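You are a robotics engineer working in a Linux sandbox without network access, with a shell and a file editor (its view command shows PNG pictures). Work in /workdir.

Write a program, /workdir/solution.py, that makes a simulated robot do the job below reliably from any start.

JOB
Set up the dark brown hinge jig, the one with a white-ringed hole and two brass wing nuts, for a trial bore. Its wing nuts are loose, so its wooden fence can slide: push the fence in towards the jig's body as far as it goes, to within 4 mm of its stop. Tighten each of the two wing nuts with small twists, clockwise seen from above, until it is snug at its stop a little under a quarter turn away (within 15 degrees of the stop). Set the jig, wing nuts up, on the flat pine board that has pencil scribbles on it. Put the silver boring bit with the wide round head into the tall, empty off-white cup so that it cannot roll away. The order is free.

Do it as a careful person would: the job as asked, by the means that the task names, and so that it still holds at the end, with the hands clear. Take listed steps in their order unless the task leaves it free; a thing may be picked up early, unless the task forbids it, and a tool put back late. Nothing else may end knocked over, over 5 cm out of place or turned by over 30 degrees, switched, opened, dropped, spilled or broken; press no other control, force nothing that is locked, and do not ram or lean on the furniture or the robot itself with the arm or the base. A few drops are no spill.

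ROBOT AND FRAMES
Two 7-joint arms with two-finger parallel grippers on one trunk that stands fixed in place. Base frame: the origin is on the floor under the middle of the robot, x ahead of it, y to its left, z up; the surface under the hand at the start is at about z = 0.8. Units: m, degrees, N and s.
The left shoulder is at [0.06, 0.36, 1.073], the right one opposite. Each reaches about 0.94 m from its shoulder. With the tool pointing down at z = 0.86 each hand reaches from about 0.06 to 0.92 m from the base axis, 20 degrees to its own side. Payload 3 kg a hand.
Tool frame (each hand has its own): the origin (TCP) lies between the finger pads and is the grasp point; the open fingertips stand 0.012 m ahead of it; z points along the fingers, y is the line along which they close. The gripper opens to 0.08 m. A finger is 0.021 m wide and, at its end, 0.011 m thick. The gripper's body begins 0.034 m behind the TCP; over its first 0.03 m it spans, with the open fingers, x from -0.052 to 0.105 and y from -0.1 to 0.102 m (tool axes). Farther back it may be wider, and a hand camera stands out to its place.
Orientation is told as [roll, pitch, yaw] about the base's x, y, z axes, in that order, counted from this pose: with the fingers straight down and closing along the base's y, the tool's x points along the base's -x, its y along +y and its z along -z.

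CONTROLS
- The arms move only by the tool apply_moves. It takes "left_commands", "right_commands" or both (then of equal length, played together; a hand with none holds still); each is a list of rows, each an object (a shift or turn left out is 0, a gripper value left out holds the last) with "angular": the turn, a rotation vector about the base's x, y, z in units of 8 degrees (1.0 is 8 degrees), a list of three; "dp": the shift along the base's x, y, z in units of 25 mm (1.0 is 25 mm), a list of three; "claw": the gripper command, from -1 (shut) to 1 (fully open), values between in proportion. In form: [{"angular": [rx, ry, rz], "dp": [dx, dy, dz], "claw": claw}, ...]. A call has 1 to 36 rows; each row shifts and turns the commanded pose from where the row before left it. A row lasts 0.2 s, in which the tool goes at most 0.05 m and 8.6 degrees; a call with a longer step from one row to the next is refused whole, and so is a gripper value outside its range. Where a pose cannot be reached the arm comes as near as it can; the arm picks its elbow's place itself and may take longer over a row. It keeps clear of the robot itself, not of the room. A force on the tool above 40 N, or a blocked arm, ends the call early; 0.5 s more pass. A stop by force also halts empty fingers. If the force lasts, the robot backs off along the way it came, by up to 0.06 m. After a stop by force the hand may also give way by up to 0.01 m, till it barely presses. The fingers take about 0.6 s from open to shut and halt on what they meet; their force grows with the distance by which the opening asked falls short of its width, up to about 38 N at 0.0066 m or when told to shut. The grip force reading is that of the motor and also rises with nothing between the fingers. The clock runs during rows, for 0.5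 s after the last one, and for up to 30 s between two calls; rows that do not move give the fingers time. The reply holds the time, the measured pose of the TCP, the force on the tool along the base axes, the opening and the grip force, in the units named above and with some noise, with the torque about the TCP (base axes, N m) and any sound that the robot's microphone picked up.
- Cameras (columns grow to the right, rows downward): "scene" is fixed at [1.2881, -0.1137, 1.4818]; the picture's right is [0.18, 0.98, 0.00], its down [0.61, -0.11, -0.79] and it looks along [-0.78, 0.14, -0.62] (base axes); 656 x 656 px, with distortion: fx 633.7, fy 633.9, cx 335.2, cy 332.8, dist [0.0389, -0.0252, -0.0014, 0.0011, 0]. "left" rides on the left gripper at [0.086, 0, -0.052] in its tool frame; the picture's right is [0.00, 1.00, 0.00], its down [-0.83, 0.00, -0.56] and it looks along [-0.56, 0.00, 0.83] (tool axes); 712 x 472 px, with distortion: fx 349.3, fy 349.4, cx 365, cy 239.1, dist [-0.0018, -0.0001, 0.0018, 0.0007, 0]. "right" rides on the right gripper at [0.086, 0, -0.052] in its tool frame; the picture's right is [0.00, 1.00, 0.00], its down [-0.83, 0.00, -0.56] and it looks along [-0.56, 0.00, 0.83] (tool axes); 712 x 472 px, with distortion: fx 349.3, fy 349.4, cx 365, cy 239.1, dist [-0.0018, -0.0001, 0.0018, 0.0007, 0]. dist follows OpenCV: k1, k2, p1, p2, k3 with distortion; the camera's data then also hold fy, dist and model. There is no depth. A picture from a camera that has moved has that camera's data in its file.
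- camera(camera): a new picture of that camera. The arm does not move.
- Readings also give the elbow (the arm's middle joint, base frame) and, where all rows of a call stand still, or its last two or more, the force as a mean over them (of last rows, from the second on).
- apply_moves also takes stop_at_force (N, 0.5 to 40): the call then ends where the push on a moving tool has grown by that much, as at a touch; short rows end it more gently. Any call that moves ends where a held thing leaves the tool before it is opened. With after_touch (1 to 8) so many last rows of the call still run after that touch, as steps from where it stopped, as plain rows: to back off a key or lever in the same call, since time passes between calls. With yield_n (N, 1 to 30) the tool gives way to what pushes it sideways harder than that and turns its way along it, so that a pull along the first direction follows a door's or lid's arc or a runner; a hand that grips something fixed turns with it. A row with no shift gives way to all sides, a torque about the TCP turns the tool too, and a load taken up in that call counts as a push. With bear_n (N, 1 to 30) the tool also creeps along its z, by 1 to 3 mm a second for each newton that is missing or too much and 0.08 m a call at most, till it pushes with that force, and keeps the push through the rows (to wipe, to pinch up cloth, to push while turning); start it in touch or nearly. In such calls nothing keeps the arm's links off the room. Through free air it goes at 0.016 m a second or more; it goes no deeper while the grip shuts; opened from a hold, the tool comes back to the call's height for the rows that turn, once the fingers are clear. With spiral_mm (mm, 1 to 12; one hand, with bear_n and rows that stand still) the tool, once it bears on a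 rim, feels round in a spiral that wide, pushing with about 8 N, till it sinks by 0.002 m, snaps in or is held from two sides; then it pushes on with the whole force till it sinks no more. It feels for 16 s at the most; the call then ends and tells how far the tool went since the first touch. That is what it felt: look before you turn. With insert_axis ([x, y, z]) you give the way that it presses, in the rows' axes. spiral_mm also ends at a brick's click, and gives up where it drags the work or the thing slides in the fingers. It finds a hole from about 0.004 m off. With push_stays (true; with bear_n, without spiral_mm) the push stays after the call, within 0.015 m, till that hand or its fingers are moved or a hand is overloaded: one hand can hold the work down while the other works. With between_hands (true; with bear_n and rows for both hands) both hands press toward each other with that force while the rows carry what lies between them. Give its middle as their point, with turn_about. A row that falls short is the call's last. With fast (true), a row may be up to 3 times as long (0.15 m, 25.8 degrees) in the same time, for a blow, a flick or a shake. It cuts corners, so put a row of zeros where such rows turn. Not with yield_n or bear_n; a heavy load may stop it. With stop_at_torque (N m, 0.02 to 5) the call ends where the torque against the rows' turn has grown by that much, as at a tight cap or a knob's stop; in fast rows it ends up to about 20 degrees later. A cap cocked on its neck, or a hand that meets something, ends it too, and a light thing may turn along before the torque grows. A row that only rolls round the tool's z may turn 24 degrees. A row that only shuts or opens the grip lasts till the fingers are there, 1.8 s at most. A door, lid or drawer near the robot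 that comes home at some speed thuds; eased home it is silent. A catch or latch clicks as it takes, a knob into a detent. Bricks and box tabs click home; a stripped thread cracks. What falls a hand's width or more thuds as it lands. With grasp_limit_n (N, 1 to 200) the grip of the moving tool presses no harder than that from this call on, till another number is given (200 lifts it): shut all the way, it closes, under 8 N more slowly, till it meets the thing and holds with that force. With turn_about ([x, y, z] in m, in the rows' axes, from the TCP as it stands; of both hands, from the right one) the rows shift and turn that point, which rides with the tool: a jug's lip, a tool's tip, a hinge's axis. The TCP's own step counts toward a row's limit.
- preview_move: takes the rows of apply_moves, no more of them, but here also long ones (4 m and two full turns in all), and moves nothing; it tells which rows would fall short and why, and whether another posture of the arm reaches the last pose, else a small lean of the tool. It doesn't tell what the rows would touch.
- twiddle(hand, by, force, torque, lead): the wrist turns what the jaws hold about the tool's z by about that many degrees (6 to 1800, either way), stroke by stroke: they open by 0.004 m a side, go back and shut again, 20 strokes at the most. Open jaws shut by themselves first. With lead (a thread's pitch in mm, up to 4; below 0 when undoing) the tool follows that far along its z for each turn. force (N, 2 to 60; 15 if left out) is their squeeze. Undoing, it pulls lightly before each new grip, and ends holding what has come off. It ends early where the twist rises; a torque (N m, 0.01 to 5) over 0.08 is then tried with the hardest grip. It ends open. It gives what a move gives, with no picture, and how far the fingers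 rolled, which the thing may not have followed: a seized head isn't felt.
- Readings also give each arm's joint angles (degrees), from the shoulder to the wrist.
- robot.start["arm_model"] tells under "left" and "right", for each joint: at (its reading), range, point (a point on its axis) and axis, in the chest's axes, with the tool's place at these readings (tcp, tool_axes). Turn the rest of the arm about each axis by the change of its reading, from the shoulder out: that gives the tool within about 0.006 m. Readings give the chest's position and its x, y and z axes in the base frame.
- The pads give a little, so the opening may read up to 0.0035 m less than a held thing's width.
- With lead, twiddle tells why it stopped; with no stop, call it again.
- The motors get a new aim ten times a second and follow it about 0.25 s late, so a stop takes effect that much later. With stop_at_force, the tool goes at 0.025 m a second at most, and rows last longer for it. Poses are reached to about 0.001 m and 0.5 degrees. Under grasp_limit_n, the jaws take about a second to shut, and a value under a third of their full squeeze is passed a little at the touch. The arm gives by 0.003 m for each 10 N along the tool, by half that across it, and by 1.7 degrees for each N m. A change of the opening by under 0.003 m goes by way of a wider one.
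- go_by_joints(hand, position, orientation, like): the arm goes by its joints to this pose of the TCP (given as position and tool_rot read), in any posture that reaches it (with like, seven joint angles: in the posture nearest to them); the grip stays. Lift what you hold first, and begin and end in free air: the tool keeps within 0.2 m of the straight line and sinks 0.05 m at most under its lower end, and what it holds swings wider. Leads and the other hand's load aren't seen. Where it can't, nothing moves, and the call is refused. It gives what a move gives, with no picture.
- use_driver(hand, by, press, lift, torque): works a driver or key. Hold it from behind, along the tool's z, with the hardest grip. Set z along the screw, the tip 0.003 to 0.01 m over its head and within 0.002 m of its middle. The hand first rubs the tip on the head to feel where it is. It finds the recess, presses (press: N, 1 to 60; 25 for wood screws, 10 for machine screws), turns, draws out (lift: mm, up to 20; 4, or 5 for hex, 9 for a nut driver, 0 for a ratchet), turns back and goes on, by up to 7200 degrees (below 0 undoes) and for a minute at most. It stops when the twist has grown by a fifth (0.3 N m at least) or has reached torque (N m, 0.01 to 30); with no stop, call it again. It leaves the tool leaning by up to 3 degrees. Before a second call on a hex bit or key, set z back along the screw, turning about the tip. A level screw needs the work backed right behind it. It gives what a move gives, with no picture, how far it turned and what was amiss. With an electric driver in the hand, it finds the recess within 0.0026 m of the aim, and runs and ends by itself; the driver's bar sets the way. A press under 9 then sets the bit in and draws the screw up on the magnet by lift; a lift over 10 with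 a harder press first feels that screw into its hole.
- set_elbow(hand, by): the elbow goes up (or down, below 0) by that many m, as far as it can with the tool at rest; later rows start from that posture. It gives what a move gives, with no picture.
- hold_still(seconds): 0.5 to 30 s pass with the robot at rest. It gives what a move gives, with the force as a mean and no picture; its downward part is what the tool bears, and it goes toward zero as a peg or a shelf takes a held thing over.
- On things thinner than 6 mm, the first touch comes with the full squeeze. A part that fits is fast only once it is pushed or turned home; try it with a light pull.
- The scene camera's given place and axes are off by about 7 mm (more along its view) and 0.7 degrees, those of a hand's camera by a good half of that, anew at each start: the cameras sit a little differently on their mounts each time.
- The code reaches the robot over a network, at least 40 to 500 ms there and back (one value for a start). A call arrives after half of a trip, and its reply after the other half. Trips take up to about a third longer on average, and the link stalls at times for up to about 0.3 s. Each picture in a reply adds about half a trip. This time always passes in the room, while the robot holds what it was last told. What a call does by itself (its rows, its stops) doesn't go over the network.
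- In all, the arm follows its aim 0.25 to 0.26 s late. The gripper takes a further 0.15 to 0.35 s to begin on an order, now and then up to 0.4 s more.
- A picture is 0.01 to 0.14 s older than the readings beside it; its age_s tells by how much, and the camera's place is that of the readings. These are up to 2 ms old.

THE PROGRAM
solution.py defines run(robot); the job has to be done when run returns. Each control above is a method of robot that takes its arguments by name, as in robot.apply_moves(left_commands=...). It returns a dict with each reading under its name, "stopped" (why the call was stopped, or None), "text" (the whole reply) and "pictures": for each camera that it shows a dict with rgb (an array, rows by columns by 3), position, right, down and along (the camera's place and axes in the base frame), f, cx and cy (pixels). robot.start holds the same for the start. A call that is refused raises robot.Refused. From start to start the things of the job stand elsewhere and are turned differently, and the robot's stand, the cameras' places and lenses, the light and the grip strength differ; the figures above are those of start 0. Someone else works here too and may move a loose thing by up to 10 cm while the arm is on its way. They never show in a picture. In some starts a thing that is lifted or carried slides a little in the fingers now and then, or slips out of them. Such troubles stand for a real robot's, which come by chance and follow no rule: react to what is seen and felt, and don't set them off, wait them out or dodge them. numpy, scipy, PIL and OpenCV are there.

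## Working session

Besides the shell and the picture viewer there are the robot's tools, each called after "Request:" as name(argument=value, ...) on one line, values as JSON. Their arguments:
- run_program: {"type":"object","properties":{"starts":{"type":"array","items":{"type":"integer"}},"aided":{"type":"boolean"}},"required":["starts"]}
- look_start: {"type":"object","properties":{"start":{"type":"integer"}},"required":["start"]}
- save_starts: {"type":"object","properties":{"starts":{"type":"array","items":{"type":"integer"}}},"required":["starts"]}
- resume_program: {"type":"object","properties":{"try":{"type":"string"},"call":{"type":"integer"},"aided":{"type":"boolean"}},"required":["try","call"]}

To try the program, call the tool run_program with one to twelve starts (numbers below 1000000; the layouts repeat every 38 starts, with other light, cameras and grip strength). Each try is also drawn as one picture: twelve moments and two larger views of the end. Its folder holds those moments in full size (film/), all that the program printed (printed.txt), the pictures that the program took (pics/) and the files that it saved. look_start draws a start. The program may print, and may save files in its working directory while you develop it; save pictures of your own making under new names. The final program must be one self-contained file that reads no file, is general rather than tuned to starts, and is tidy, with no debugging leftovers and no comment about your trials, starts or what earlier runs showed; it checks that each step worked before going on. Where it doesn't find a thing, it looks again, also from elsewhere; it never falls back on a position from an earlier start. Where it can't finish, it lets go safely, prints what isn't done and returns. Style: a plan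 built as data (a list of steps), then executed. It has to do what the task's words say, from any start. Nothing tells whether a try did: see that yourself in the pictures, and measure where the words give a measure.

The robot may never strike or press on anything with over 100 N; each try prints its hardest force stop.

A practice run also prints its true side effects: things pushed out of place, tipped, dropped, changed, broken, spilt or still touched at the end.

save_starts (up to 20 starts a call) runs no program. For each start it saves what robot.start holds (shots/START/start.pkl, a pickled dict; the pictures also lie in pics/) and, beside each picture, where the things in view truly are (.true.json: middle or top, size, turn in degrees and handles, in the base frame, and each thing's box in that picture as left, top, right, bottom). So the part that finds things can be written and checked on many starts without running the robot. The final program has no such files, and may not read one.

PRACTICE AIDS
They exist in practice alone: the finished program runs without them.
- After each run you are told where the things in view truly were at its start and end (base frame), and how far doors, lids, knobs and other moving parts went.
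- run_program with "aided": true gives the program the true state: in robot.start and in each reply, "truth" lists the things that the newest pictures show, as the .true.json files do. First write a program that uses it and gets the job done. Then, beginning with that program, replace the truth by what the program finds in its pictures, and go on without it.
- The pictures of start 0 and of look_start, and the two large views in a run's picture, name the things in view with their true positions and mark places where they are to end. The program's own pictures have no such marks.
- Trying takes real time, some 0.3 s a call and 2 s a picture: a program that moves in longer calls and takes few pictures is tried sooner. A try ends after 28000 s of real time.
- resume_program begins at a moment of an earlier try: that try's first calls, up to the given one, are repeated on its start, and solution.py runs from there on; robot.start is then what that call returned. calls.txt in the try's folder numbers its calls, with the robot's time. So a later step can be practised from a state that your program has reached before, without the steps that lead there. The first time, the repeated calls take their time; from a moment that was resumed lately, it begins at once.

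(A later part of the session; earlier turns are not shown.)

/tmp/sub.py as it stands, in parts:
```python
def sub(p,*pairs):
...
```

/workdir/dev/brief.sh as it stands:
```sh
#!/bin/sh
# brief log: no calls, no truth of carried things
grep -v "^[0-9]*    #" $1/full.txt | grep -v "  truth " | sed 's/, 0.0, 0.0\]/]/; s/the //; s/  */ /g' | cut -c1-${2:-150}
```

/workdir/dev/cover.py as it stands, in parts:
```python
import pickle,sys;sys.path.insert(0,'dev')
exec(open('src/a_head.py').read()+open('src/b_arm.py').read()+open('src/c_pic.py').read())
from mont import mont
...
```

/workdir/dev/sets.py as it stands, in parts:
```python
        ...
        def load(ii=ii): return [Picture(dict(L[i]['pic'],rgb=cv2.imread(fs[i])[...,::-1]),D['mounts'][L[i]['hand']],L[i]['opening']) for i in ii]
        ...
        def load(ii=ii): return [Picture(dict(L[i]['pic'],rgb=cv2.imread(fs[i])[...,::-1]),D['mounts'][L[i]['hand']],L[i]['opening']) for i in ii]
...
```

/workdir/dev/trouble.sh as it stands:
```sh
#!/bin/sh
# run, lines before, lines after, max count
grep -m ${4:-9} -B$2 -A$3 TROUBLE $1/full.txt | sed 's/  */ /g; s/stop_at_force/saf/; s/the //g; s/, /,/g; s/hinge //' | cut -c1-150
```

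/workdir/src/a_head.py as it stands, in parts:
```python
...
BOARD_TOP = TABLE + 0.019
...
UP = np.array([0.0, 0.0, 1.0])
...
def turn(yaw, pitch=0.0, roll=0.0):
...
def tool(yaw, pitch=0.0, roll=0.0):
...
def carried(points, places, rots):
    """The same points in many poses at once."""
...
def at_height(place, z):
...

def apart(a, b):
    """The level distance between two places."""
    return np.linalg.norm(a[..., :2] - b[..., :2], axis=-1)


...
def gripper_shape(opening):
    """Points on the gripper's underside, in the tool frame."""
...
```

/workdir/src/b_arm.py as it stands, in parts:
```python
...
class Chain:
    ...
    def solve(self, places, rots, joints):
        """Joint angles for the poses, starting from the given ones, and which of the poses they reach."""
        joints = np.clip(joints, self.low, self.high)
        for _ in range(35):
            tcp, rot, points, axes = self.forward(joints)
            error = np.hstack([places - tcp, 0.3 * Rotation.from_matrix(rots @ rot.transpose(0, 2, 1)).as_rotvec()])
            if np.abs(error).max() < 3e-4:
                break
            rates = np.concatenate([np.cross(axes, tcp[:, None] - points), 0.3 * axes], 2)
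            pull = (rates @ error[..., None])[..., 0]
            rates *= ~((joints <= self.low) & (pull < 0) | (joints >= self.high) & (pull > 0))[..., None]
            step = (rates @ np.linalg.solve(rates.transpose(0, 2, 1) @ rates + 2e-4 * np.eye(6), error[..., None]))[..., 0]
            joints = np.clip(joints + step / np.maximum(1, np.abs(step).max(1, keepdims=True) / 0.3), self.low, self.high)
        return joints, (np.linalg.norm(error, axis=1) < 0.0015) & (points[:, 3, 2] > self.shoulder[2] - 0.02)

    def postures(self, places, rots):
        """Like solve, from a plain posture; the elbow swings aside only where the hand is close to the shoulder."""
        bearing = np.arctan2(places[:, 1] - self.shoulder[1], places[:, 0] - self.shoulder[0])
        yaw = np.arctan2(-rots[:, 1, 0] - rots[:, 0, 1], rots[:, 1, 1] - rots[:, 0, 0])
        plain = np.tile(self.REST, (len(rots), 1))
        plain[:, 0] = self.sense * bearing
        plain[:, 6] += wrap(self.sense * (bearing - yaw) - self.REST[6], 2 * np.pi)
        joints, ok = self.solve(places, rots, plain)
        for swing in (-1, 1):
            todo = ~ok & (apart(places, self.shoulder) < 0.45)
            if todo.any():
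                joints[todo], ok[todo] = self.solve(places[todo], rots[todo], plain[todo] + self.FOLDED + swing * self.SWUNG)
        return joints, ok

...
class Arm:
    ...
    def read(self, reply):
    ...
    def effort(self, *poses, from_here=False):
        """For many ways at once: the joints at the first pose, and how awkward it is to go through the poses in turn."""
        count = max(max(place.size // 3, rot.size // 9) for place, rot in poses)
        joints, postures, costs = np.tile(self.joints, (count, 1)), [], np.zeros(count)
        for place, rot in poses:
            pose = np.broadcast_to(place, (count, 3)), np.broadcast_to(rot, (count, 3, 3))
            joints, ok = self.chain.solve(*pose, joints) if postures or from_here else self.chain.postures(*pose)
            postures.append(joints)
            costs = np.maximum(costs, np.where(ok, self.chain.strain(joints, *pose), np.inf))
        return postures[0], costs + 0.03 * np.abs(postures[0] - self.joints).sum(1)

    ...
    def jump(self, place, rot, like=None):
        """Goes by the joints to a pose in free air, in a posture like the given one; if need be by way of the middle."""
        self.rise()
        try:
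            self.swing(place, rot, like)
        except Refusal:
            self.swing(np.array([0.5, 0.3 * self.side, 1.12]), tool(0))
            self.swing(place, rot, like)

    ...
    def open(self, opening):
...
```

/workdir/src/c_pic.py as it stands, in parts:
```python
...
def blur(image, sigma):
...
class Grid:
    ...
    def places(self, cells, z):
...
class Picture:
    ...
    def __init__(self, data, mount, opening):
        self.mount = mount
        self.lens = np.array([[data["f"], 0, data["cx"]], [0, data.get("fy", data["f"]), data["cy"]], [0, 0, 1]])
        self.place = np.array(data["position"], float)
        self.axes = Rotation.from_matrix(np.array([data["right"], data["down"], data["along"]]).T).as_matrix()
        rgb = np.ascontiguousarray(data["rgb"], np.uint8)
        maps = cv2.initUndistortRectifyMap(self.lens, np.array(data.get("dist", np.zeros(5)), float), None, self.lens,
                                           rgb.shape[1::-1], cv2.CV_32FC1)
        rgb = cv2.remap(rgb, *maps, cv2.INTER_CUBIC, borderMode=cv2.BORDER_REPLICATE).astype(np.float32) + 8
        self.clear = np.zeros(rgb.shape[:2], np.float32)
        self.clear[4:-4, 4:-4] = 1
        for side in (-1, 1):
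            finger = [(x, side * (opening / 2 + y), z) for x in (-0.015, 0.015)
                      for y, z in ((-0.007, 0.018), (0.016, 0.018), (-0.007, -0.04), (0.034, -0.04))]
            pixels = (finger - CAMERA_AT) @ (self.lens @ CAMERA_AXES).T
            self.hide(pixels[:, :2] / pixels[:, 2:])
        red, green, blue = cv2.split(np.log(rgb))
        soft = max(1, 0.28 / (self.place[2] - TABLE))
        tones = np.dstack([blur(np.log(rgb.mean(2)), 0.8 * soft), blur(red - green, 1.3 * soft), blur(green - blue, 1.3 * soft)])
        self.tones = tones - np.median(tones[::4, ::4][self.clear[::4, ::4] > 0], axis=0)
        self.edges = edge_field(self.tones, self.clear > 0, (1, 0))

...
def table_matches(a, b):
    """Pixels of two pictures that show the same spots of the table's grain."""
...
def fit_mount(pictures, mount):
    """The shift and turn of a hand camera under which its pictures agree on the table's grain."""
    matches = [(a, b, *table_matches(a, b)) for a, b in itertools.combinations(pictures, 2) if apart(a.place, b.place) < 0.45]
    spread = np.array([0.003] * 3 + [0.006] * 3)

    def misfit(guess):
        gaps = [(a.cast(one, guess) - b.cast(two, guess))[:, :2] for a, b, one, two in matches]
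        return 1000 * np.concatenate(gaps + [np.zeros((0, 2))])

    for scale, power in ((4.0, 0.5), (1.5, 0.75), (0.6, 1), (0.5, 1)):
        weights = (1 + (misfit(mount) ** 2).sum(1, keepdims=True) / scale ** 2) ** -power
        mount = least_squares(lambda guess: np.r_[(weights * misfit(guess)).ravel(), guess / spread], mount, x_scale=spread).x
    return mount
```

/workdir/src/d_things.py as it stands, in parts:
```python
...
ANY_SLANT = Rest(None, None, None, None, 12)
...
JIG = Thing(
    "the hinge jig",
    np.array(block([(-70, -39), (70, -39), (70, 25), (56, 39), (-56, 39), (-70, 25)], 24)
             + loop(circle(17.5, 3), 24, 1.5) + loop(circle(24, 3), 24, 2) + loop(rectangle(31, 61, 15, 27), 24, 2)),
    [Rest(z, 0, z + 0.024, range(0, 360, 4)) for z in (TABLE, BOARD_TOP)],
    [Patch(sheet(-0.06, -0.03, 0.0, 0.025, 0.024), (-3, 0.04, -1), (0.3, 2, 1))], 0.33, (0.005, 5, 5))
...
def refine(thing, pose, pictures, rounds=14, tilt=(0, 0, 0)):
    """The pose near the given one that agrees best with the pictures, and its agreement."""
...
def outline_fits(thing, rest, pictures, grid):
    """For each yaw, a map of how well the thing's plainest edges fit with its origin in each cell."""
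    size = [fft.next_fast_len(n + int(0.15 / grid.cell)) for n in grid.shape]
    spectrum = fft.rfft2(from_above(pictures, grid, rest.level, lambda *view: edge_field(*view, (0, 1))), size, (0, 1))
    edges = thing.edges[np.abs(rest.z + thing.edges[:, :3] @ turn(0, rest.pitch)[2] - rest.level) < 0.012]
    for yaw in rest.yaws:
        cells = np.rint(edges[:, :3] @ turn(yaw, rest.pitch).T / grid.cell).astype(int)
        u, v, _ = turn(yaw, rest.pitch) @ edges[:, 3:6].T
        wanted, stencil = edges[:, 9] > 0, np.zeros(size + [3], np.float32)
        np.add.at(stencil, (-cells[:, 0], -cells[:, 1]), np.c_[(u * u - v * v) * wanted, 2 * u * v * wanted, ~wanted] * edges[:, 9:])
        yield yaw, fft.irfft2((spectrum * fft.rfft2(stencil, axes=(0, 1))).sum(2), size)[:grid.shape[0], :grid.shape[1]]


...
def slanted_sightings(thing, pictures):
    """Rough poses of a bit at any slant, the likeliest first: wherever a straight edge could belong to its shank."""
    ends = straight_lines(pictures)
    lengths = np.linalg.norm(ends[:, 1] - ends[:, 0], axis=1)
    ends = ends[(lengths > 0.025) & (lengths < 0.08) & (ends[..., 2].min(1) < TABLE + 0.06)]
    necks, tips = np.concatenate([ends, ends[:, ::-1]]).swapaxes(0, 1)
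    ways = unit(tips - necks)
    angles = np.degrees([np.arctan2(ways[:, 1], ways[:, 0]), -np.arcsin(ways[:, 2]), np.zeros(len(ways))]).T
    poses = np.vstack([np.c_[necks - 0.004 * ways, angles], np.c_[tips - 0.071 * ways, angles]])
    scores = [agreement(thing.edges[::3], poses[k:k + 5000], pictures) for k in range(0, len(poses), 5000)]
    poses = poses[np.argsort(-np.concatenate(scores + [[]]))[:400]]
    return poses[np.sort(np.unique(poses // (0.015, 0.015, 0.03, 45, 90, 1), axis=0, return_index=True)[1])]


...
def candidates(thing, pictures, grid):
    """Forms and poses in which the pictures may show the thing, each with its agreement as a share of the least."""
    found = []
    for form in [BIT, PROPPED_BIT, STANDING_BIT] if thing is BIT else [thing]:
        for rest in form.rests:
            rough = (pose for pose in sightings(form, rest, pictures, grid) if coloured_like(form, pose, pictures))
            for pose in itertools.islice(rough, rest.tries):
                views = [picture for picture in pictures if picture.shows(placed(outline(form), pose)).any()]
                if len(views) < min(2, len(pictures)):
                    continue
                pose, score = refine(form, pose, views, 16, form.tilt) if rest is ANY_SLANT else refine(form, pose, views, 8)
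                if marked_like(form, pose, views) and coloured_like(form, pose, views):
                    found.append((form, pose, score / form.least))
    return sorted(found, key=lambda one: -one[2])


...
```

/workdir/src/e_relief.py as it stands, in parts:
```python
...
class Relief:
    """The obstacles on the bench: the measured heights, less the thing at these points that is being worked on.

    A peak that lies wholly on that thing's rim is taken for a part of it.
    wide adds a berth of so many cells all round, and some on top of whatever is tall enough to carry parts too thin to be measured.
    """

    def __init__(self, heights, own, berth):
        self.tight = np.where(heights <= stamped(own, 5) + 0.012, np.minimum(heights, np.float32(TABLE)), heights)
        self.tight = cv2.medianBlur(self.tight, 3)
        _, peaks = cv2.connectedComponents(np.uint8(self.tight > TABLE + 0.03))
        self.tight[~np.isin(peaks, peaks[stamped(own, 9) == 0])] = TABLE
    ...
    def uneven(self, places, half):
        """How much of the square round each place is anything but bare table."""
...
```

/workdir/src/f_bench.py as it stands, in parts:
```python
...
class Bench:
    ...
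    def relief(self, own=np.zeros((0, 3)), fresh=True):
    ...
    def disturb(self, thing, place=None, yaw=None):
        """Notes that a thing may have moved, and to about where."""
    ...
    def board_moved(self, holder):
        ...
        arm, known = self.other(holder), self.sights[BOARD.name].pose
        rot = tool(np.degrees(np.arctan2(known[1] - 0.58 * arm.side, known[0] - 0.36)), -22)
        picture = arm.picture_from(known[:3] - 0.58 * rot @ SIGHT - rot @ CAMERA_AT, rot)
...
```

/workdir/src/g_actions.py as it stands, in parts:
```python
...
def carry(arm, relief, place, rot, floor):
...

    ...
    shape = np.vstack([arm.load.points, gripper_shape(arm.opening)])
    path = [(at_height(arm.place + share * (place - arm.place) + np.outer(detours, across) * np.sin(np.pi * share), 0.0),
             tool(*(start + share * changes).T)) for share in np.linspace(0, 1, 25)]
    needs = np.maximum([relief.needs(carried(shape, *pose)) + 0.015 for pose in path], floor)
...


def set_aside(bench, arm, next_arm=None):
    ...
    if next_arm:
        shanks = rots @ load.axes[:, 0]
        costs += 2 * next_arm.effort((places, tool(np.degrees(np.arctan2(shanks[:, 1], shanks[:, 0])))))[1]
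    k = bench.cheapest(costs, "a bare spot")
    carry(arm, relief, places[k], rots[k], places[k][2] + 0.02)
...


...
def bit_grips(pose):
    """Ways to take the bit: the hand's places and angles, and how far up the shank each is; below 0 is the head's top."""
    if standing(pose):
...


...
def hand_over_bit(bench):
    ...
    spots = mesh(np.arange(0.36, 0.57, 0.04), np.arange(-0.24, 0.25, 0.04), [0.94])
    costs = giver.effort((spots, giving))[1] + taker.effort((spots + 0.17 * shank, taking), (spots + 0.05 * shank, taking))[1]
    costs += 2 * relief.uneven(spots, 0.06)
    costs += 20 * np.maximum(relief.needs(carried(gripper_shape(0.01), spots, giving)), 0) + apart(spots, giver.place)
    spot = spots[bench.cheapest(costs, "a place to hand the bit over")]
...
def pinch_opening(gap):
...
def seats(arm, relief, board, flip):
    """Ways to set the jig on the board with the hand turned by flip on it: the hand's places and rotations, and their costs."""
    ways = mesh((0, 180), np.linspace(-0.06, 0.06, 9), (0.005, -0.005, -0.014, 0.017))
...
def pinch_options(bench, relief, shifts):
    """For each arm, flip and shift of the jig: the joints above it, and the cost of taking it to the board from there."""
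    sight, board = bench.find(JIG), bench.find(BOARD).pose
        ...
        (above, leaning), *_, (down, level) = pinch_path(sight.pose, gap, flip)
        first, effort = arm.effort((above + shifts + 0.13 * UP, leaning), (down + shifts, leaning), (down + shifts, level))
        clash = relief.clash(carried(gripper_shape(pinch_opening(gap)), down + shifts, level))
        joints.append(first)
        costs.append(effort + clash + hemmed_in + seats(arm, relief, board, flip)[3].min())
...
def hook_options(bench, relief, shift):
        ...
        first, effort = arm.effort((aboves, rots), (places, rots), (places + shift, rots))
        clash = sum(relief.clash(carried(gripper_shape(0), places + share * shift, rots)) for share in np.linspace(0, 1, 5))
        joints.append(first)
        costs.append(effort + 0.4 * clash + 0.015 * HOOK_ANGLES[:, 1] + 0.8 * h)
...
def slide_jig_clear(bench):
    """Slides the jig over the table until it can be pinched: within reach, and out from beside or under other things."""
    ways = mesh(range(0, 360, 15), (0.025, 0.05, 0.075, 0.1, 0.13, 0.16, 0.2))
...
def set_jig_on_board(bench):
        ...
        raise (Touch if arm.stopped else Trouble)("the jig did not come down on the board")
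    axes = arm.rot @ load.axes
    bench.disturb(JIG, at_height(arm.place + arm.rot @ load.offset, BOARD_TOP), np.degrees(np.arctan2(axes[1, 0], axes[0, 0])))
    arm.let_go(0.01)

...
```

```bash
cd /workdir; cp -r src dev/src_040; cat > /tmp/e.py <<'E'
import sys; sys.path.insert(0,'/tmp')
from sub import sub
sub('src/b_arm.py',
('''            step = (rates @ np.linalg.solve(rates.transpose(0, 2, 1) @ rates + 2e-4 * np.eye(6), error[..., None]))[..., 0]
            joints = np.clip(joints + step / np.maximum(1, np.abs(step).max(1, keepdims=True) / 0.3), self.low, self.high)
''','''            damped = rates.transpose(0, 2, 1) @ rates + 2e-4 * np.eye(6)
            step = (rates @ np.linalg.solve(damped, error[..., None]))[..., 0]
            step /= np.maximum(1, np.abs(step).max(1, keepdims=True) / 0.3)
            joints = np.clip(joints + step, self.low, self.high)
'''),
('''                joints[todo], ok[todo] = self.solve(places[todo], rots[todo], plain[todo] + self.FOLDED + swing * self.SWUNG)
''','''                swung = plain[todo] + self.FOLDED + swing * self.SWUNG
                joints[todo], ok[todo] = self.solve(places[todo], rots[todo], swung)
'''),
('"""For many ways at once: the joints at the first pose, and how awkward it is to go through the poses in turn."""',
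 '"""For many ways at once: the joints at the first pose, and how awkward it is to go through all the poses."""'),
('"""Goes by the joints to a pose in free air, in a posture like the given one; if need be by way of the middle."""',
 '"""Goes by the joints to a pose in free air, in a posture like the given one; by a detour if need be."""'))
sub('src/c_pic.py',
('''        tones = np.dstack([blur(np.log(rgb.mean(2)), 0.8 * soft), blur(red - green, 1.3 * soft), blur(green - blue, 1.3 * soft)])
''','''        tones = np.dstack([blur(np.log(rgb.mean(2)), 0.8 * soft),
                           blur(red - green, 1.3 * soft), blur(green - blue, 1.3 * soft)])
'''),
('''    matches = [(a, b, *table_matches(a, b)) for a, b in itertools.combinations(pictures, 2) if apart(a.place, b.place) < 0.45]
''','''    matches = [(a, b, *table_matches(a, b)) for a, b in itertools.combinations(pictures, 2)
               if apart(a.place, b.place) < 0.45]
'''),
('''        mount = least_squares(lambda guess: np.r_[(weights * misfit(guess)).ravel(), guess / spread], mount, x_scale=spread).x
''','''        mount = least_squares(lambda guess: np.r_[(weights * misfit(guess)).ravel(), guess / spread],
                              mount, x_scale=spread).x
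'''))
sub('src/d_things.py',
('''        np.add.at(stencil, (-cells[:, 0], -cells[:, 1]), np.c_[(u * u - v * v) * wanted, 2 * u * v * wanted, ~wanted] * edges[:, 9:])
''','''        expected = np.c_[(u * u - v * v) * wanted, 2 * u * v * wanted, ~wanted] * edges[:, 9:]
        np.add.at(stencil, (-cells[:, 0], -cells[:, 1]), expected)
'''),
('''                pose, score = refine(form, pose, views, 16, form.tilt) if rest is ANY_SLANT else refine(form, pose, views, 8)
''','''                search = (16, form.tilt) if rest is ANY_SLANT else (8,)
                pose, score = refine(form, pose, views, *search)
'''))
sub('src/e_relief.py',
('''    wide adds a berth of so many cells all round, and some on top of whatever is tall enough to carry parts too thin to be measured.
''','''    tight holds them as measured. wide adds a berth of so many cells all round, and some room on top of whatever is
    tall enough to carry parts that are too thin to be measured.
'''))
sub('src/g_actions.py',
('''    path = [(at_height(arm.place + share * (place - arm.place) + np.outer(detours, across) * np.sin(np.pi * share), 0.0),
''','''    bows = np.outer(detours, across)
    path = [(at_height(arm.place + share * (place - arm.place) + bows * np.sin(np.pi * share), 0.0),
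'''),
('''"""Ways to take the bit: the hand's places and angles, and how far up the shank each is; below 0 is the head's top."""''',
 '''"""Ways to take the bit: the hand's places and angles, and how far up the shank each is (below 0: the head)."""'''),
('''    costs = giver.effort((spots, giving))[1] + taker.effort((spots + 0.17 * shank, taking), (spots + 0.05 * shank, taking))[1]
    costs += 2 * relief.uneven(spots, 0.06)
''','''    costs = giver.effort((spots, giving))[1] + 2 * relief.uneven(spots, 0.06)
    costs += taker.effort((spots + 0.17 * shank, taking), (spots + 0.05 * shank, taking))[1]
'''),
('''"""Ways to set the jig on the board with the hand turned by flip on it: the hand's places and rotations, and their costs."""''',
 '''"""Ways to set the jig on the board with the hand turned by flip on it: its poses, joints and costs."""'''),
('''"""For each arm, flip and shift of the jig: the joints above it, and the cost of taking it to the board from there."""''',
 '''"""For each arm, flip and shift of the jig: the joints above it, and the cost of taking it to the board."""'''),
('''        first, effort = arm.effort((above + shifts + 0.13 * UP, leaning), (down + shifts, leaning), (down + shifts, level))
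        clash = relief.clash(carried(gripper_shape(pinch_opening(gap)), down + shifts, level))
''','''        above, down = above + shifts, down + shifts
        first, effort = arm.effort((above + 0.13 * UP, leaning), (down, leaning), (down, level))
        clash = relief.clash(carried(gripper_shape(pinch_opening(gap)), down, level))
'''),
('''        clash = sum(relief.clash(carried(gripper_shape(0), places + share * shift, rots)) for share in np.linspace(0, 1, 5))
''','''        clash = sum(relief.clash(carried(gripper_shape(0), places + part, rots)) for part in np.linspace(0, shift, 5))
'''),
('''"""Slides the jig over the table until it can be pinched: within reach, and out from beside or under other things."""''',
 '''"""Slides the jig over the table until it can be pinched: within reach, and clear of other things."""'''),
('''    bench.disturb(JIG, at_height(arm.place + arm.rot @ load.offset, BOARD_TOP), np.degrees(np.arctan2(axes[1, 0], axes[0, 0])))
''','''    bench.disturb(JIG, at_height(arm.place + arm.rot @ load.offset, BOARD_TOP), heading(axes[:, 0]))
'''),
('''    axes = arm.rot @ load.axes
    bench.disturb(JIG, at_height(arm.place + arm.rot @ load.offset, BOARD_TOP), heading(axes[:, 0]))
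''','''    bench.disturb(JIG, at_height(arm.place + arm.rot @ load.offset, BOARD_TOP), heading(arm.rot @ load.axes[:, 0]))
'''),
('''        shanks = rots @ load.axes[:, 0]
        costs += 2 * next_arm.effort((places, tool(np.degrees(np.arctan2(shanks[:, 1], shanks[:, 0])))))[1]
''','''        costs += 2 * next_arm.effort((places, tool(heading(rots @ load.axes[:, 0]))))[1]
'''))
sub('src/a_head.py',
('''def apart(a, b):''','''def heading(ways):
    """The yaw of each direction."""
    return np.degrees(np.arctan2(ways[..., 1], ways[..., 0]))


def apart(a, b):'''))
sub('src/d_things.py',
('''    angles = np.degrees([np.arctan2(ways[:, 1], ways[:, 0]), -np.arcsin(ways[:, 2]), np.zeros(len(ways))]).T
''','''    angles = np.c_[heading(ways), -np.degrees(np.arcsin(ways[:, 2])), np.zeros(len(ways))]
'''))
sub('src/f_bench.py',
('''tool(np.degrees(np.arctan2(known[1] - 0.58 * arm.side, known[0] - 0.36)), -22)''','''tool(heading(known[:2] - (0.36, 0.58 * arm.side)), -22)'''))
E
python3 /tmp/e.py; ./build.sh dev; awk 'length>120{print FILENAME":"FNR": "length}' src/*.py
cat > /tmp/unused.py <<'E'
import ast,re,glob,collections
s=''.join(open(f).read() for f in sorted(glob.glob('/workdir/src/[a-h]_*.py')))
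t=ast.parse(s); names=collections.Counter(re.findall(r'[A-Za-z_]\w*',s))
print([n for n,c in names.items() if c==1 and any(isinstance(x,(ast.FunctionDef,ast.ClassDef)) and x.name==n or isinstance(x,ast.Name) and isinstance(x.ctx,ast.Store) and x.id==n or isinstance(x,ast.arg) and x.arg==n or isinstance(x,ast.alias) and x.name==n for x in ast.walk(t))])
for f in ast.walk(t):
    if isinstance(f,ast.FunctionDef):
        st={x.id for x in ast.walk(f) if isinstance(x,ast.Name) and isinstance(x.ctx,ast.Store)}|{a.arg for a in f.args.args}
        ld={x.id for x in ast.walk(f) if isinstance(x,ast.Name) and isinstance(x.ctx,ast.Load)}
        if st-ld-{'_','self'}: print(f.name,st-ld-{'_','self'})
import builtins,importlib,sys; sys.path.insert(0,'/workdir'); g={}; exec(s,g)
for f in ast.walk(t):
    if isinstance(f,ast.FunctionDef):
        loc={x.id for x in ast.walk(f) if isinstance(x,ast.Name) and isinstance(x.ctx,ast.Store)}|{x.arg for x in ast.walk(f) if isinstance(x,ast.arg)}|{x.name for x in ast.walk(f) if isinstance(x,(ast.FunctionDef,ast.ExceptHandler))}
        und={x.id for x in ast.walk(f) if isinstance(x,ast.Name)}-loc-set(g)-set(dir(builtins))
        if und: print('undefined?',f.name,und)
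E
python3 /tmp/unused.py
```

```text
1664 solution.py
['numpy']
gleam_fits {'thing'}
measure_heights {'total'}
undefined? misfit {'matches'}
undefined? shifted {'grid'}
```

Request:
run_program(starts=[306,307,308,309])

```text
start 306: the program ran to its end; ended at 727 s after 281 calls; force stops 0; side effects: none; picture: runs/041_start306/film.png
truly, at the start (base frame, m): jig fence middle [0.88, 0.176, 0.813], slid to 0.02 (shut 0.0, open 0.02); jig right wing cam middle [0.836, 0.114, 0.833], turned to 80.0 degrees (shut 0.0, open 80.0); jig left wing cam middle [0.935, 0.124, 0.833], turned to 80.0 degrees (shut 0.0, open 80.0); hinge boring jig middle [0.887, 0.1, 0.812], turned -175.0 degrees; pencil-marked pine board middle [0.326, -0.066, 0.809], turned -87.0 degrees; hinge cup bit middle [0.402, -0.284, 0.818], turned 105.0 degrees; mixing cup middle [0.427, 0.435, 0.845], turned 105.0 degrees; copper nail middle [0.565, 0.34, 0.846], slid to 0.0 (shut -0.012, open 0.02); steel nail middle [0.565, 0.21, 0.846], slid to 0.0 (shut -0.012, open 0.02); pine block with nails middle [0.565, 0.27, 0.819], turned -90.0 degrees; sander switch middle [0.705, 0.309, 0.857], slid to 0.0 (shut 0.0, open 0.016); left long clamp screw handle middle [0.651, -0.218, 0.852], turned to 0.0 degrees (shut -3888.0, open 216.0); battery pack middle [0.74, 0.383, 0.866], turned -90.0 degrees; cordless palm sander middle [0.74, 0.316, 0.855], turned -90.0 degrees; left long clamp clutch tab middle [0.689, -0.183, 0.853], turned to -0.0 degrees (shut 0.0, open 9.0); left long clamp sliding jaw middle [0.703, -0.166, 0.853], slid to 0.8765 (shut 0.068, open 1.0)
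truly, at the end (base frame, m): jig fence middle [0.377, -0.065, 0.832], slid to 0.0 (shut 0.0, open 0.02); jig right wing cam middle [0.343, -0.012, 0.852], turned to 1.8 degrees (shut 0.0, open 80.0); jig left wing cam middle [0.337, -0.112, 0.852], turned to 1.4 degrees (shut 0.0, open 80.0); hinge boring jig middle [0.321, -0.061, 0.831], turned 87.0 degrees; pencil-marked pine board middle [0.326, -0.066, 0.809], turned -87.0 degrees; hinge cup bit middle [0.425, 0.429, 0.844], turned -90.0 degrees; mixing cup middle [0.427, 0.435, 0.845], turned 105.0 degrees; battery pack middle [0.524, -0.856, 0.826], turned -90.0 degrees; pine scrap middle [0.59, -0.73, 0.809], turned -20.0 degrees
truly, parts that move: jig fence slides from 0 (shut) to 20 (open) mm: 20 at the start, -0 to 20 on the way, 0 at the end; jig right wing cam turns from 0 (shut) to 80 (open) degrees: 80 at the start, 1.8 to 80 on the way, 1.8 at the end; jig left wing cam turns from 0 (shut) to 80 (open) degrees: 80 at the start, 1.4 to 80 on the way, 1.4 at the end; copper nail slides from -12 (shut) to 20 (open) mm: 0 at the start, 0 to 0 on the way, 0 at the end; steel nail slides from -12 (shut) to 20 (open) mm: 0 at the start, 0 to 0 on the way, 0 at the end; sander switch slides from 0 (shut) to 16 (open) mm: 0 at the start, 0 to 0 on the way, 0 at the end; left long clamp screw handle turns from -3888 (shut) to 216 (open) degrees: 0 at the start, 0 to 0 on the way, 0 at the end; left long clamp clutch tab turns from 0 (shut) to 9 (open) degrees: -0 at the start, -0 to -0 on the way, -0 at the end
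Done: the boring bit is in the cup; the jig is on the board with its fence in; the first wing nut is snug; the second wing nut is snug.
727 real 919 cpu 264

start 307: the program ran to its end; ended at 719 s after 282 calls; force stops 0; side effects: none; picture: runs/041_start307/film.png
truly, at the start (base frame, m): jig fence middle [0.919, 0.073, 0.813], slid to 0.02 (shut 0.0, open 0.02); jig right wing cam middle [0.847, 0.098, 0.833], turned to 80.0 degrees (shut 0.0, open 80.0); jig left wing cam middle [0.885, 0.005, 0.833], turned to 80.0 degrees (shut 0.0, open 80.0); hinge boring jig middle [0.849, 0.044, 0.812], turned 112.0 degrees; pencil-marked pine board middle [0.408, -0.137, 0.809], turned 154.0 degrees; hinge cup bit middle [0.469, -0.291, 0.818], turned 37.0 degrees; mixing cup middle [0.494, 0.518, 0.845], turned 48.0 degrees; steel nail middle [0.615, 0.21, 0.846], slid to 0.0 (shut -0.012, open 0.02); copper nail middle [0.615, 0.34, 0.846], slid to 0.0 (shut -0.012, open 0.02); pine block with nails middle [0.615, 0.27, 0.819], turned -90.0 degrees; left long clamp screw handle middle [0.701, -0.218, 0.852], turned to 0.0 degrees (shut -3888.0, open 216.0); left long clamp clutch tab middle [0.739, -0.183, 0.853], turned to -0.0 degrees (shut 0.0, open 9.0); left long clamp sliding jaw middle [0.753, -0.166, 0.853], slid to 0.8765 (shut 0.068, open 1.0); sander switch middle [0.755, 0.309, 0.857], slid to 0.0 (shut 0.0, open 0.016); left long clamp swivel pad middle [0.808, -0.224, 0.852], slid to 0.0 (shut -0.027, open 0.002); cordless palm sander middle [0.79, 0.316, 0.855], turned -90.0 degrees
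truly, at the end (base frame, m): jig fence middle [0.435, -0.095, 0.832], slid to 0.0 (shut 0.0, open 0.02); jig right wing cam middle [0.372, -0.097, 0.852], turned to 5.1 degrees (shut 0.0, open 80.0); jig left wing cam middle [0.455, -0.154, 0.852], turned to 0.0 degrees (shut 0.0, open 80.0); hinge boring jig middle [0.403, -0.141, 0.831], turned 146.0 degrees; pencil-marked pine board middle [0.408, -0.137, 0.809], turned 154.0 degrees; hinge cup bit middle [0.492, 0.513, 0.844], turned -97.0 degrees; mixing cup middle [0.494, 0.518, 0.845], turned 48.0 degrees; battery pack middle [0.574, -0.856, 0.826], turned -90.0 degrees
truly, parts that move: jig fence slides from 0 (shut) to 20 (open) mm: 20 at the start, -0 to 20 on the way, 0 at the end; jig right wing cam turns from 0 (shut) to 80 (open) degrees: 80 at the start, 5.1 to 80 on the way, 5.1 at the end; jig left wing cam turns from 0 (shut) to 80 (open) degrees: 80 at the start, -0 to 80 on the way, 0 at the end; steel nail slides from -12 (shut) to 20 (open) mm: 0 at the start, 0 to 0 on the way, 0 at the end; copper nail slides from -12 (shut) to 20 (open) mm: 0 at the start, 0 to 0 on the way, 0 at the end; left long clamp screw handle turns from -3888 (shut) to 216 (open) degrees: 0 at the start, 0 to 0 on the way, 0 at the end; left long clamp clutch tab turns from 0 (shut) to 9 (open) degrees: -0 at the start, -0 to -0 on the way, -0 at the end; left long clamp sliding jaw slides from 68 (shut) to 1000 (open) mm: 876.5 at the start, 876.5 to 876.5 on the way, 876.5 at the end
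Done: the boring bit is in the cup; the jig is on the board with its fence in; the first wing nut is snug; the second wing nut is snug.
719 real 903 cpu 256

start 308: the program ran to its end; ended at 666 s after 276 calls; force stops 0; side effects: none; picture: runs/041_start308/film.png
truly, at the start (base frame, m): jig fence middle [0.589, 0.075, 0.813], slid to 0.02 (shut 0.0, open 0.02); jig right wing cam middle [0.593, -0.001, 0.833], turned to 80.0 degrees (shut 0.0, open 80.0); jig left wing cam middle [0.665, 0.069, 0.833], turned to 80.0 degrees (shut 0.0, open 80.0); hinge boring jig middle [0.642, 0.02, 0.812], turned -136.0 degrees; pencil-marked pine board middle [0.398, -0.091, 0.809], turned 171.0 degrees; hinge cup bit middle [0.338, -0.398, 0.818], turned -49.0 degrees; mixing cup middle [0.503, 0.412, 0.845], turned -155.0 degrees; steel nail middle [0.615, 0.26, 0.846], slid to 0.0 (shut -0.012, open 0.02); pine block with nails middle [0.615, 0.32, 0.819], turned -90.0 degrees; copper nail middle [0.615, 0.39, 0.846], slid to 0.0 (shut -0.012, open 0.02); left long clamp screw handle middle [0.701, -0.168, 0.852], turned to 0.0 degrees (shut -3888.0, open 216.0); left long clamp clutch tab middle [0.739, -0.133, 0.853], turned to -0.0 degrees (shut 0.0, open 9.0); left long clamp sliding jaw middle [0.754, -0.116, 0.853], slid to 0.8765 (shut 0.068, open 1.0); left long clamp swivel pad middle [0.808, -0.174, 0.852], slid to 0.0 (shut -0.027, open 0.002); sander switch middle [0.755, 0.359, 0.857], slid to 0.0 (shut 0.0, open 0.016); corner block middle [0.884, -0.184, 0.838], turned -90.0 degrees
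truly, at the end (base frame, m): jig fence middle [0.407, -0.035, 0.832], slid to 0.0 (shut 0.0, open 0.02); jig right wing cam middle [0.35, -0.059, 0.852], turned to 1.0 degrees (shut 0.0, open 80.0); jig left wing cam middle [0.447, -0.084, 0.852], turned to 2.0 degrees (shut 0.0, open 80.0); hinge boring jig middle [0.393, -0.09, 0.831], turned 166.0 degrees; pencil-marked pine board middle [0.398, -0.091, 0.809], turned 171.0 degrees; hinge cup bit middle [0.503, 0.419, 0.844], turned 74.0 degrees; mixing cup middle [0.503, 0.412, 0.845], turned -155.0 degrees; battery pack middle [0.574, -0.806, 0.826], turned -90.0 degrees
truly, parts that move: jig fence slides from 0 (shut) to 20 (open) mm: 20 at the start, -0 to 20 on the way, 0 at the end; jig right wing cam turns from 0 (shut) to 80 (open) degrees: 80 at the start, 1 to 80 on the way, 1 at the end; jig left wing cam turns from 0 (shut) to 80 (open) degrees: 80 at the start, 2 to 80 on the way, 2 at the end; steel nail slides from -12 (shut) to 20 (open) mm: 0 at the start, 0 to 0 on the way, 0 at the end; copper nail slides from -12 (shut) to 20 (open) mm: 0 at the start, 0 to 0 on the way, 0 at the end; left long clamp screw handle turns from -3888 (shut) to 216 (open) degrees: 0 at the start, 0 to 0 on the way, 0 at the end; left long clamp clutch tab turns from 0 (shut) to 9 (open) degrees: -0 at the start, -0 to -0 on the way, -0 at the end; left long clamp sliding jaw slides from 68 (shut) to 1000 (open) mm: 876.5 at the start, 876.5 to 876.5 on the way, 876.5 at the end
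Setback: the boring bit slipped out of the right hand.
Setback: the hinge jig slipped out of the right hand.
Done: the boring bit is in the cup; the jig is on the board with its fence in; the first wing nut is snug; the second wing nut is snug.
666 real 863 cpu 255

start 309: the program ran to its end; ended at 577 s after 244 calls; force stops 0; side effects: none; picture: runs/041_start309/film.png
truly, at the start (base frame, m): jig fence middle [0.721, 0.059, 0.813], slid to 0.02 (shut 0.0, open 0.02); jig right wing cam middle [0.764, 0.122, 0.833], turned to 80.0 degrees (shut 0.0, open 80.0); jig left wing cam middle [0.665, 0.11, 0.833], turned to 80.0 degrees (shut 0.0, open 80.0); hinge boring jig middle [0.712, 0.135, 0.812], turned 7.0 degrees; pencil-marked pine board middle [0.487, 0.004, 0.809], turned -173.0 degrees; hinge cup bit middle [0.49, -0.362, 0.818], turned 32.0 degrees; mixing cup middle [0.288, 0.265, 0.845], turned -124.0 degrees; left long clamp screw handle middle [0.651, -0.218, 0.852], turned to 0.0 degrees (shut -3888.0, open 216.0); left long clamp clutch tab middle [0.689, -0.183, 0.853], turned to -0.0 degrees (shut 0.0, open 9.0); left long clamp sliding jaw middle [0.703, -0.166, 0.853], slid to 0.8765 (shut 0.068, open 1.0); steel nail middle [0.565, 0.21, 0.846], slid to 0.0 (shut -0.012, open 0.02); copper nail middle [0.565, 0.34, 0.846], slid to 0.0 (shut -0.012, open 0.02); left long clamp swivel pad middle [0.758, -0.224, 0.852], slid to 0.0 (shut -0.027, open 0.002); pine block with nails middle [0.565, 0.27, 0.819], turned -90.0 degrees; sander switch middle [0.705, 0.309, 0.857], slid to 0.0 (shut 0.0, open 0.016); cordless palm sander middle [0.74, 0.316, 0.855], turned -90.0 degrees
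truly, at the end (base frame, m): jig fence middle [0.492, -0.051, 0.832], slid to 0.0 (shut 0.0, open 0.02); jig right wing cam middle [0.543, -0.015, 0.852], turned to 2.2 degrees (shut 0.0, open 80.0); jig left wing cam middle [0.443, -0.012, 0.852], turned to 4.0 degrees (shut 0.0, open 80.0); hinge boring jig middle [0.494, 0.006, 0.831], turned -2.0 degrees; pencil-marked pine board middle [0.487, 0.004, 0.809], turned -173.0 degrees; hinge cup bit middle [0.283, 0.26, 0.844], turned -131.0 degrees; mixing cup middle [0.288, 0.265, 0.845], turned -124.0 degrees; battery pack middle [0.524, -0.856, 0.826], turned -90.0 degrees; pine scrap middle [0.59, -0.73, 0.809], turned -20.0 degrees
truly, parts that move: jig fence slides from 0 (shut) to 20 (open) mm: 20 at the start, -0 to 20 on the way, 0 at the end; jig right wing cam turns from 0 (shut) to 80 (open) degrees: 80 at the start, 2.2 to 80 on the way, 2.2 at the end; jig left wing cam turns from 0 (shut) to 80 (open) degrees: 80 at the start, 4 to 80 on the way, 4 at the end; left long clamp screw handle turns from -3888 (shut) to 216 (open) degrees: 0 at the start, 0 to 0 on the way, 0 at the end; left long clamp clutch tab turns from 0 (shut) to 9 (open) degrees: -0 at the start, -0 to -0 on the way, -0 at the end; left long clamp sliding jaw slides from 68 (shut) to 1000 (open) mm: 876.5 at the start, 876.5 to 876.5 on the way, 876.5 at the end; steel nail slides from -12 (shut) to 20 (open) mm: 0 at the start, 0 to 0 on the way, 0 at the end; copper nail slides from -12 (shut) to 20 (open) mm: 0 at the start, 0 to 0 on the way, 0 at the end
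Done: the boring bit is in the cup; the jig is on the board with its fence in; the first wing nut is snug; the second wing nut is snug.
577 real 796 cpu 222
```

```bash
cd /workdir; sh dev/trouble.sh runs/041_start308 5 4; sh dev/brief.sh runs/041_start308 110 | grep "see\|TROUBLE"
```

```text
151 #64 apply r 1 [0.3317,-0.3889,0.8183] [-11.9,-0.1,-49.8] F [0.4,0.4,-0.6] o 0.0093 
151 ACTION hand_over_bit
151 choose a place to hand bit over [13] of (78,) 0.68 first 1.65
153 #65 apply l 1 [0.3267,0.699,1.1455] [-0.2,0.5,45.3] F [0.5,-0.5,-0.9] o 0.0336 
160 #66 apply r 25 {'saf': 14} [0.3317,-0.3894,0.931] [-11.9,-0.1,-49.8] F [-0.2,0.1,0.5] o 0.0 stopped in row 25 (right hand): held thing left tool; 
160 TROUBLE boring bit slipped out of right hand
161 #67 apply r 1 [0.3318,-0.3894,0.931] [-11.9,-0.1,-49.8] F [-0.2,0.2,-0.6] o 0.0059 
163 #68 apply r 7 [0.3392,-0.3827,0.9805] [-11.9,-0.1,-49.8] F [0.4,0.9,0.8] o 0.0059 
163 ACTION pick_up_bit
164 #69 go_by r 0 [0.3673,-0.4461,1.0096] [0.0,26.2,-60.1] F [0.5,-0.5,-0.2] o 0.0059 
--
440 #166 apply r 3 {'saf': 8} [0.6023,0.0616,0.8188] [0.1,0.0,43.5] F [0.2,-0.2,0.0] o 0.0637 
441 #167 apply r 1 [0.6023,0.0616,0.8186] [0.1,-0.1,43.4] F [-0.4,0.2,-0.1] o 0.0538 
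441 ACTION set_jig_on_board
441 choose scribbled board [16] of (72,) 0.19 first 0.89
445 #168 apply r 9 {'saf': 14} [0.6021,0.0621,0.8635] [0.1,-0.1,43.5] F [0.3,0.6,-0.9] o 0.0 stopped in row 9 (right hand): held thing left tool; comm
445 TROUBLE jig slipped out of right hand
446 #169 apply r 1 [0.6021,0.0621,0.8635] [0.1,-0.1,43.5] F [0.2,-0.2,0.2] o 0.0061 
448 #170 apply r 7 [0.6025,0.0623,0.9134] [0.1,-0.2,43.5] F [-0.2,-0.4,0.0] o 0.0061 
449 #171 apply r 3 [0.6031,0.0621,0.97] [0.1,-0.2,43.5] F [-0.1,1.2,0.0] o 0.0061 
452 #172 go_by r 0 [0.327,-0.6994,1.1454] [0.4,0.8,-45.3] F [-0.3,-0.1,-0.3] o 0.0061 
69 see tall cup 0.65 [0.503, 0.413, 0.8, -4.187] clutter 0.078 
112 see boring bit 0.33 [0.32, -0.377, 0.816, 310.08, 9.0, 0.0] 
160 TROUBLE boring bit slipped out of the right hand
172 see boring bit 0.40 [0.286, -0.419, 0.816, 333.201, 9.0, 0.0] 
250 see boring bit 0.33 [0.422, -0.317, 0.817, -3.605, 6.224, 0.0] 
353 see tall cup 0.68 [0.503, 0.413, 0.8, -4.94] clutter 0.497 
374 see hinge jig 0.72 [0.642, 0.021, 0.8, 223.739] gap 0.0200 wings [80.0, 80.0] true [None, None, None] 
400 see scribbled board 0.76 [0.398, -0.09, 0.8, 171.274] 
445 TROUBLE hinge jig slipped out of the right hand
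464 see hinge jig 0.72 [0.631, 0.035, 0.8, 226.499] gap 0.0005 wings [81.0, 79.0] true [None, None, None] 
543 see hinge jig 0.72 [0.395, -0.096, 0.819, 171.04] gap 0.0000 wings [80.0, 79.0] true [None, None, None] 
594 see hinge jig 0.69 [0.395, -0.091, 0.819, 167.857] gap 0.0000 wings [2.0, 81.0] true [None, None, None] 
644 see hinge jig 0.71 [0.394, -0.09, 0.819, 165.673] gap 0.0000 wings [2.0, 1.0] true [None, None, None] 
663 see tall cup 0.65 [0.504, 0.413, 0.8, -3.104] clutter 0.494 
```

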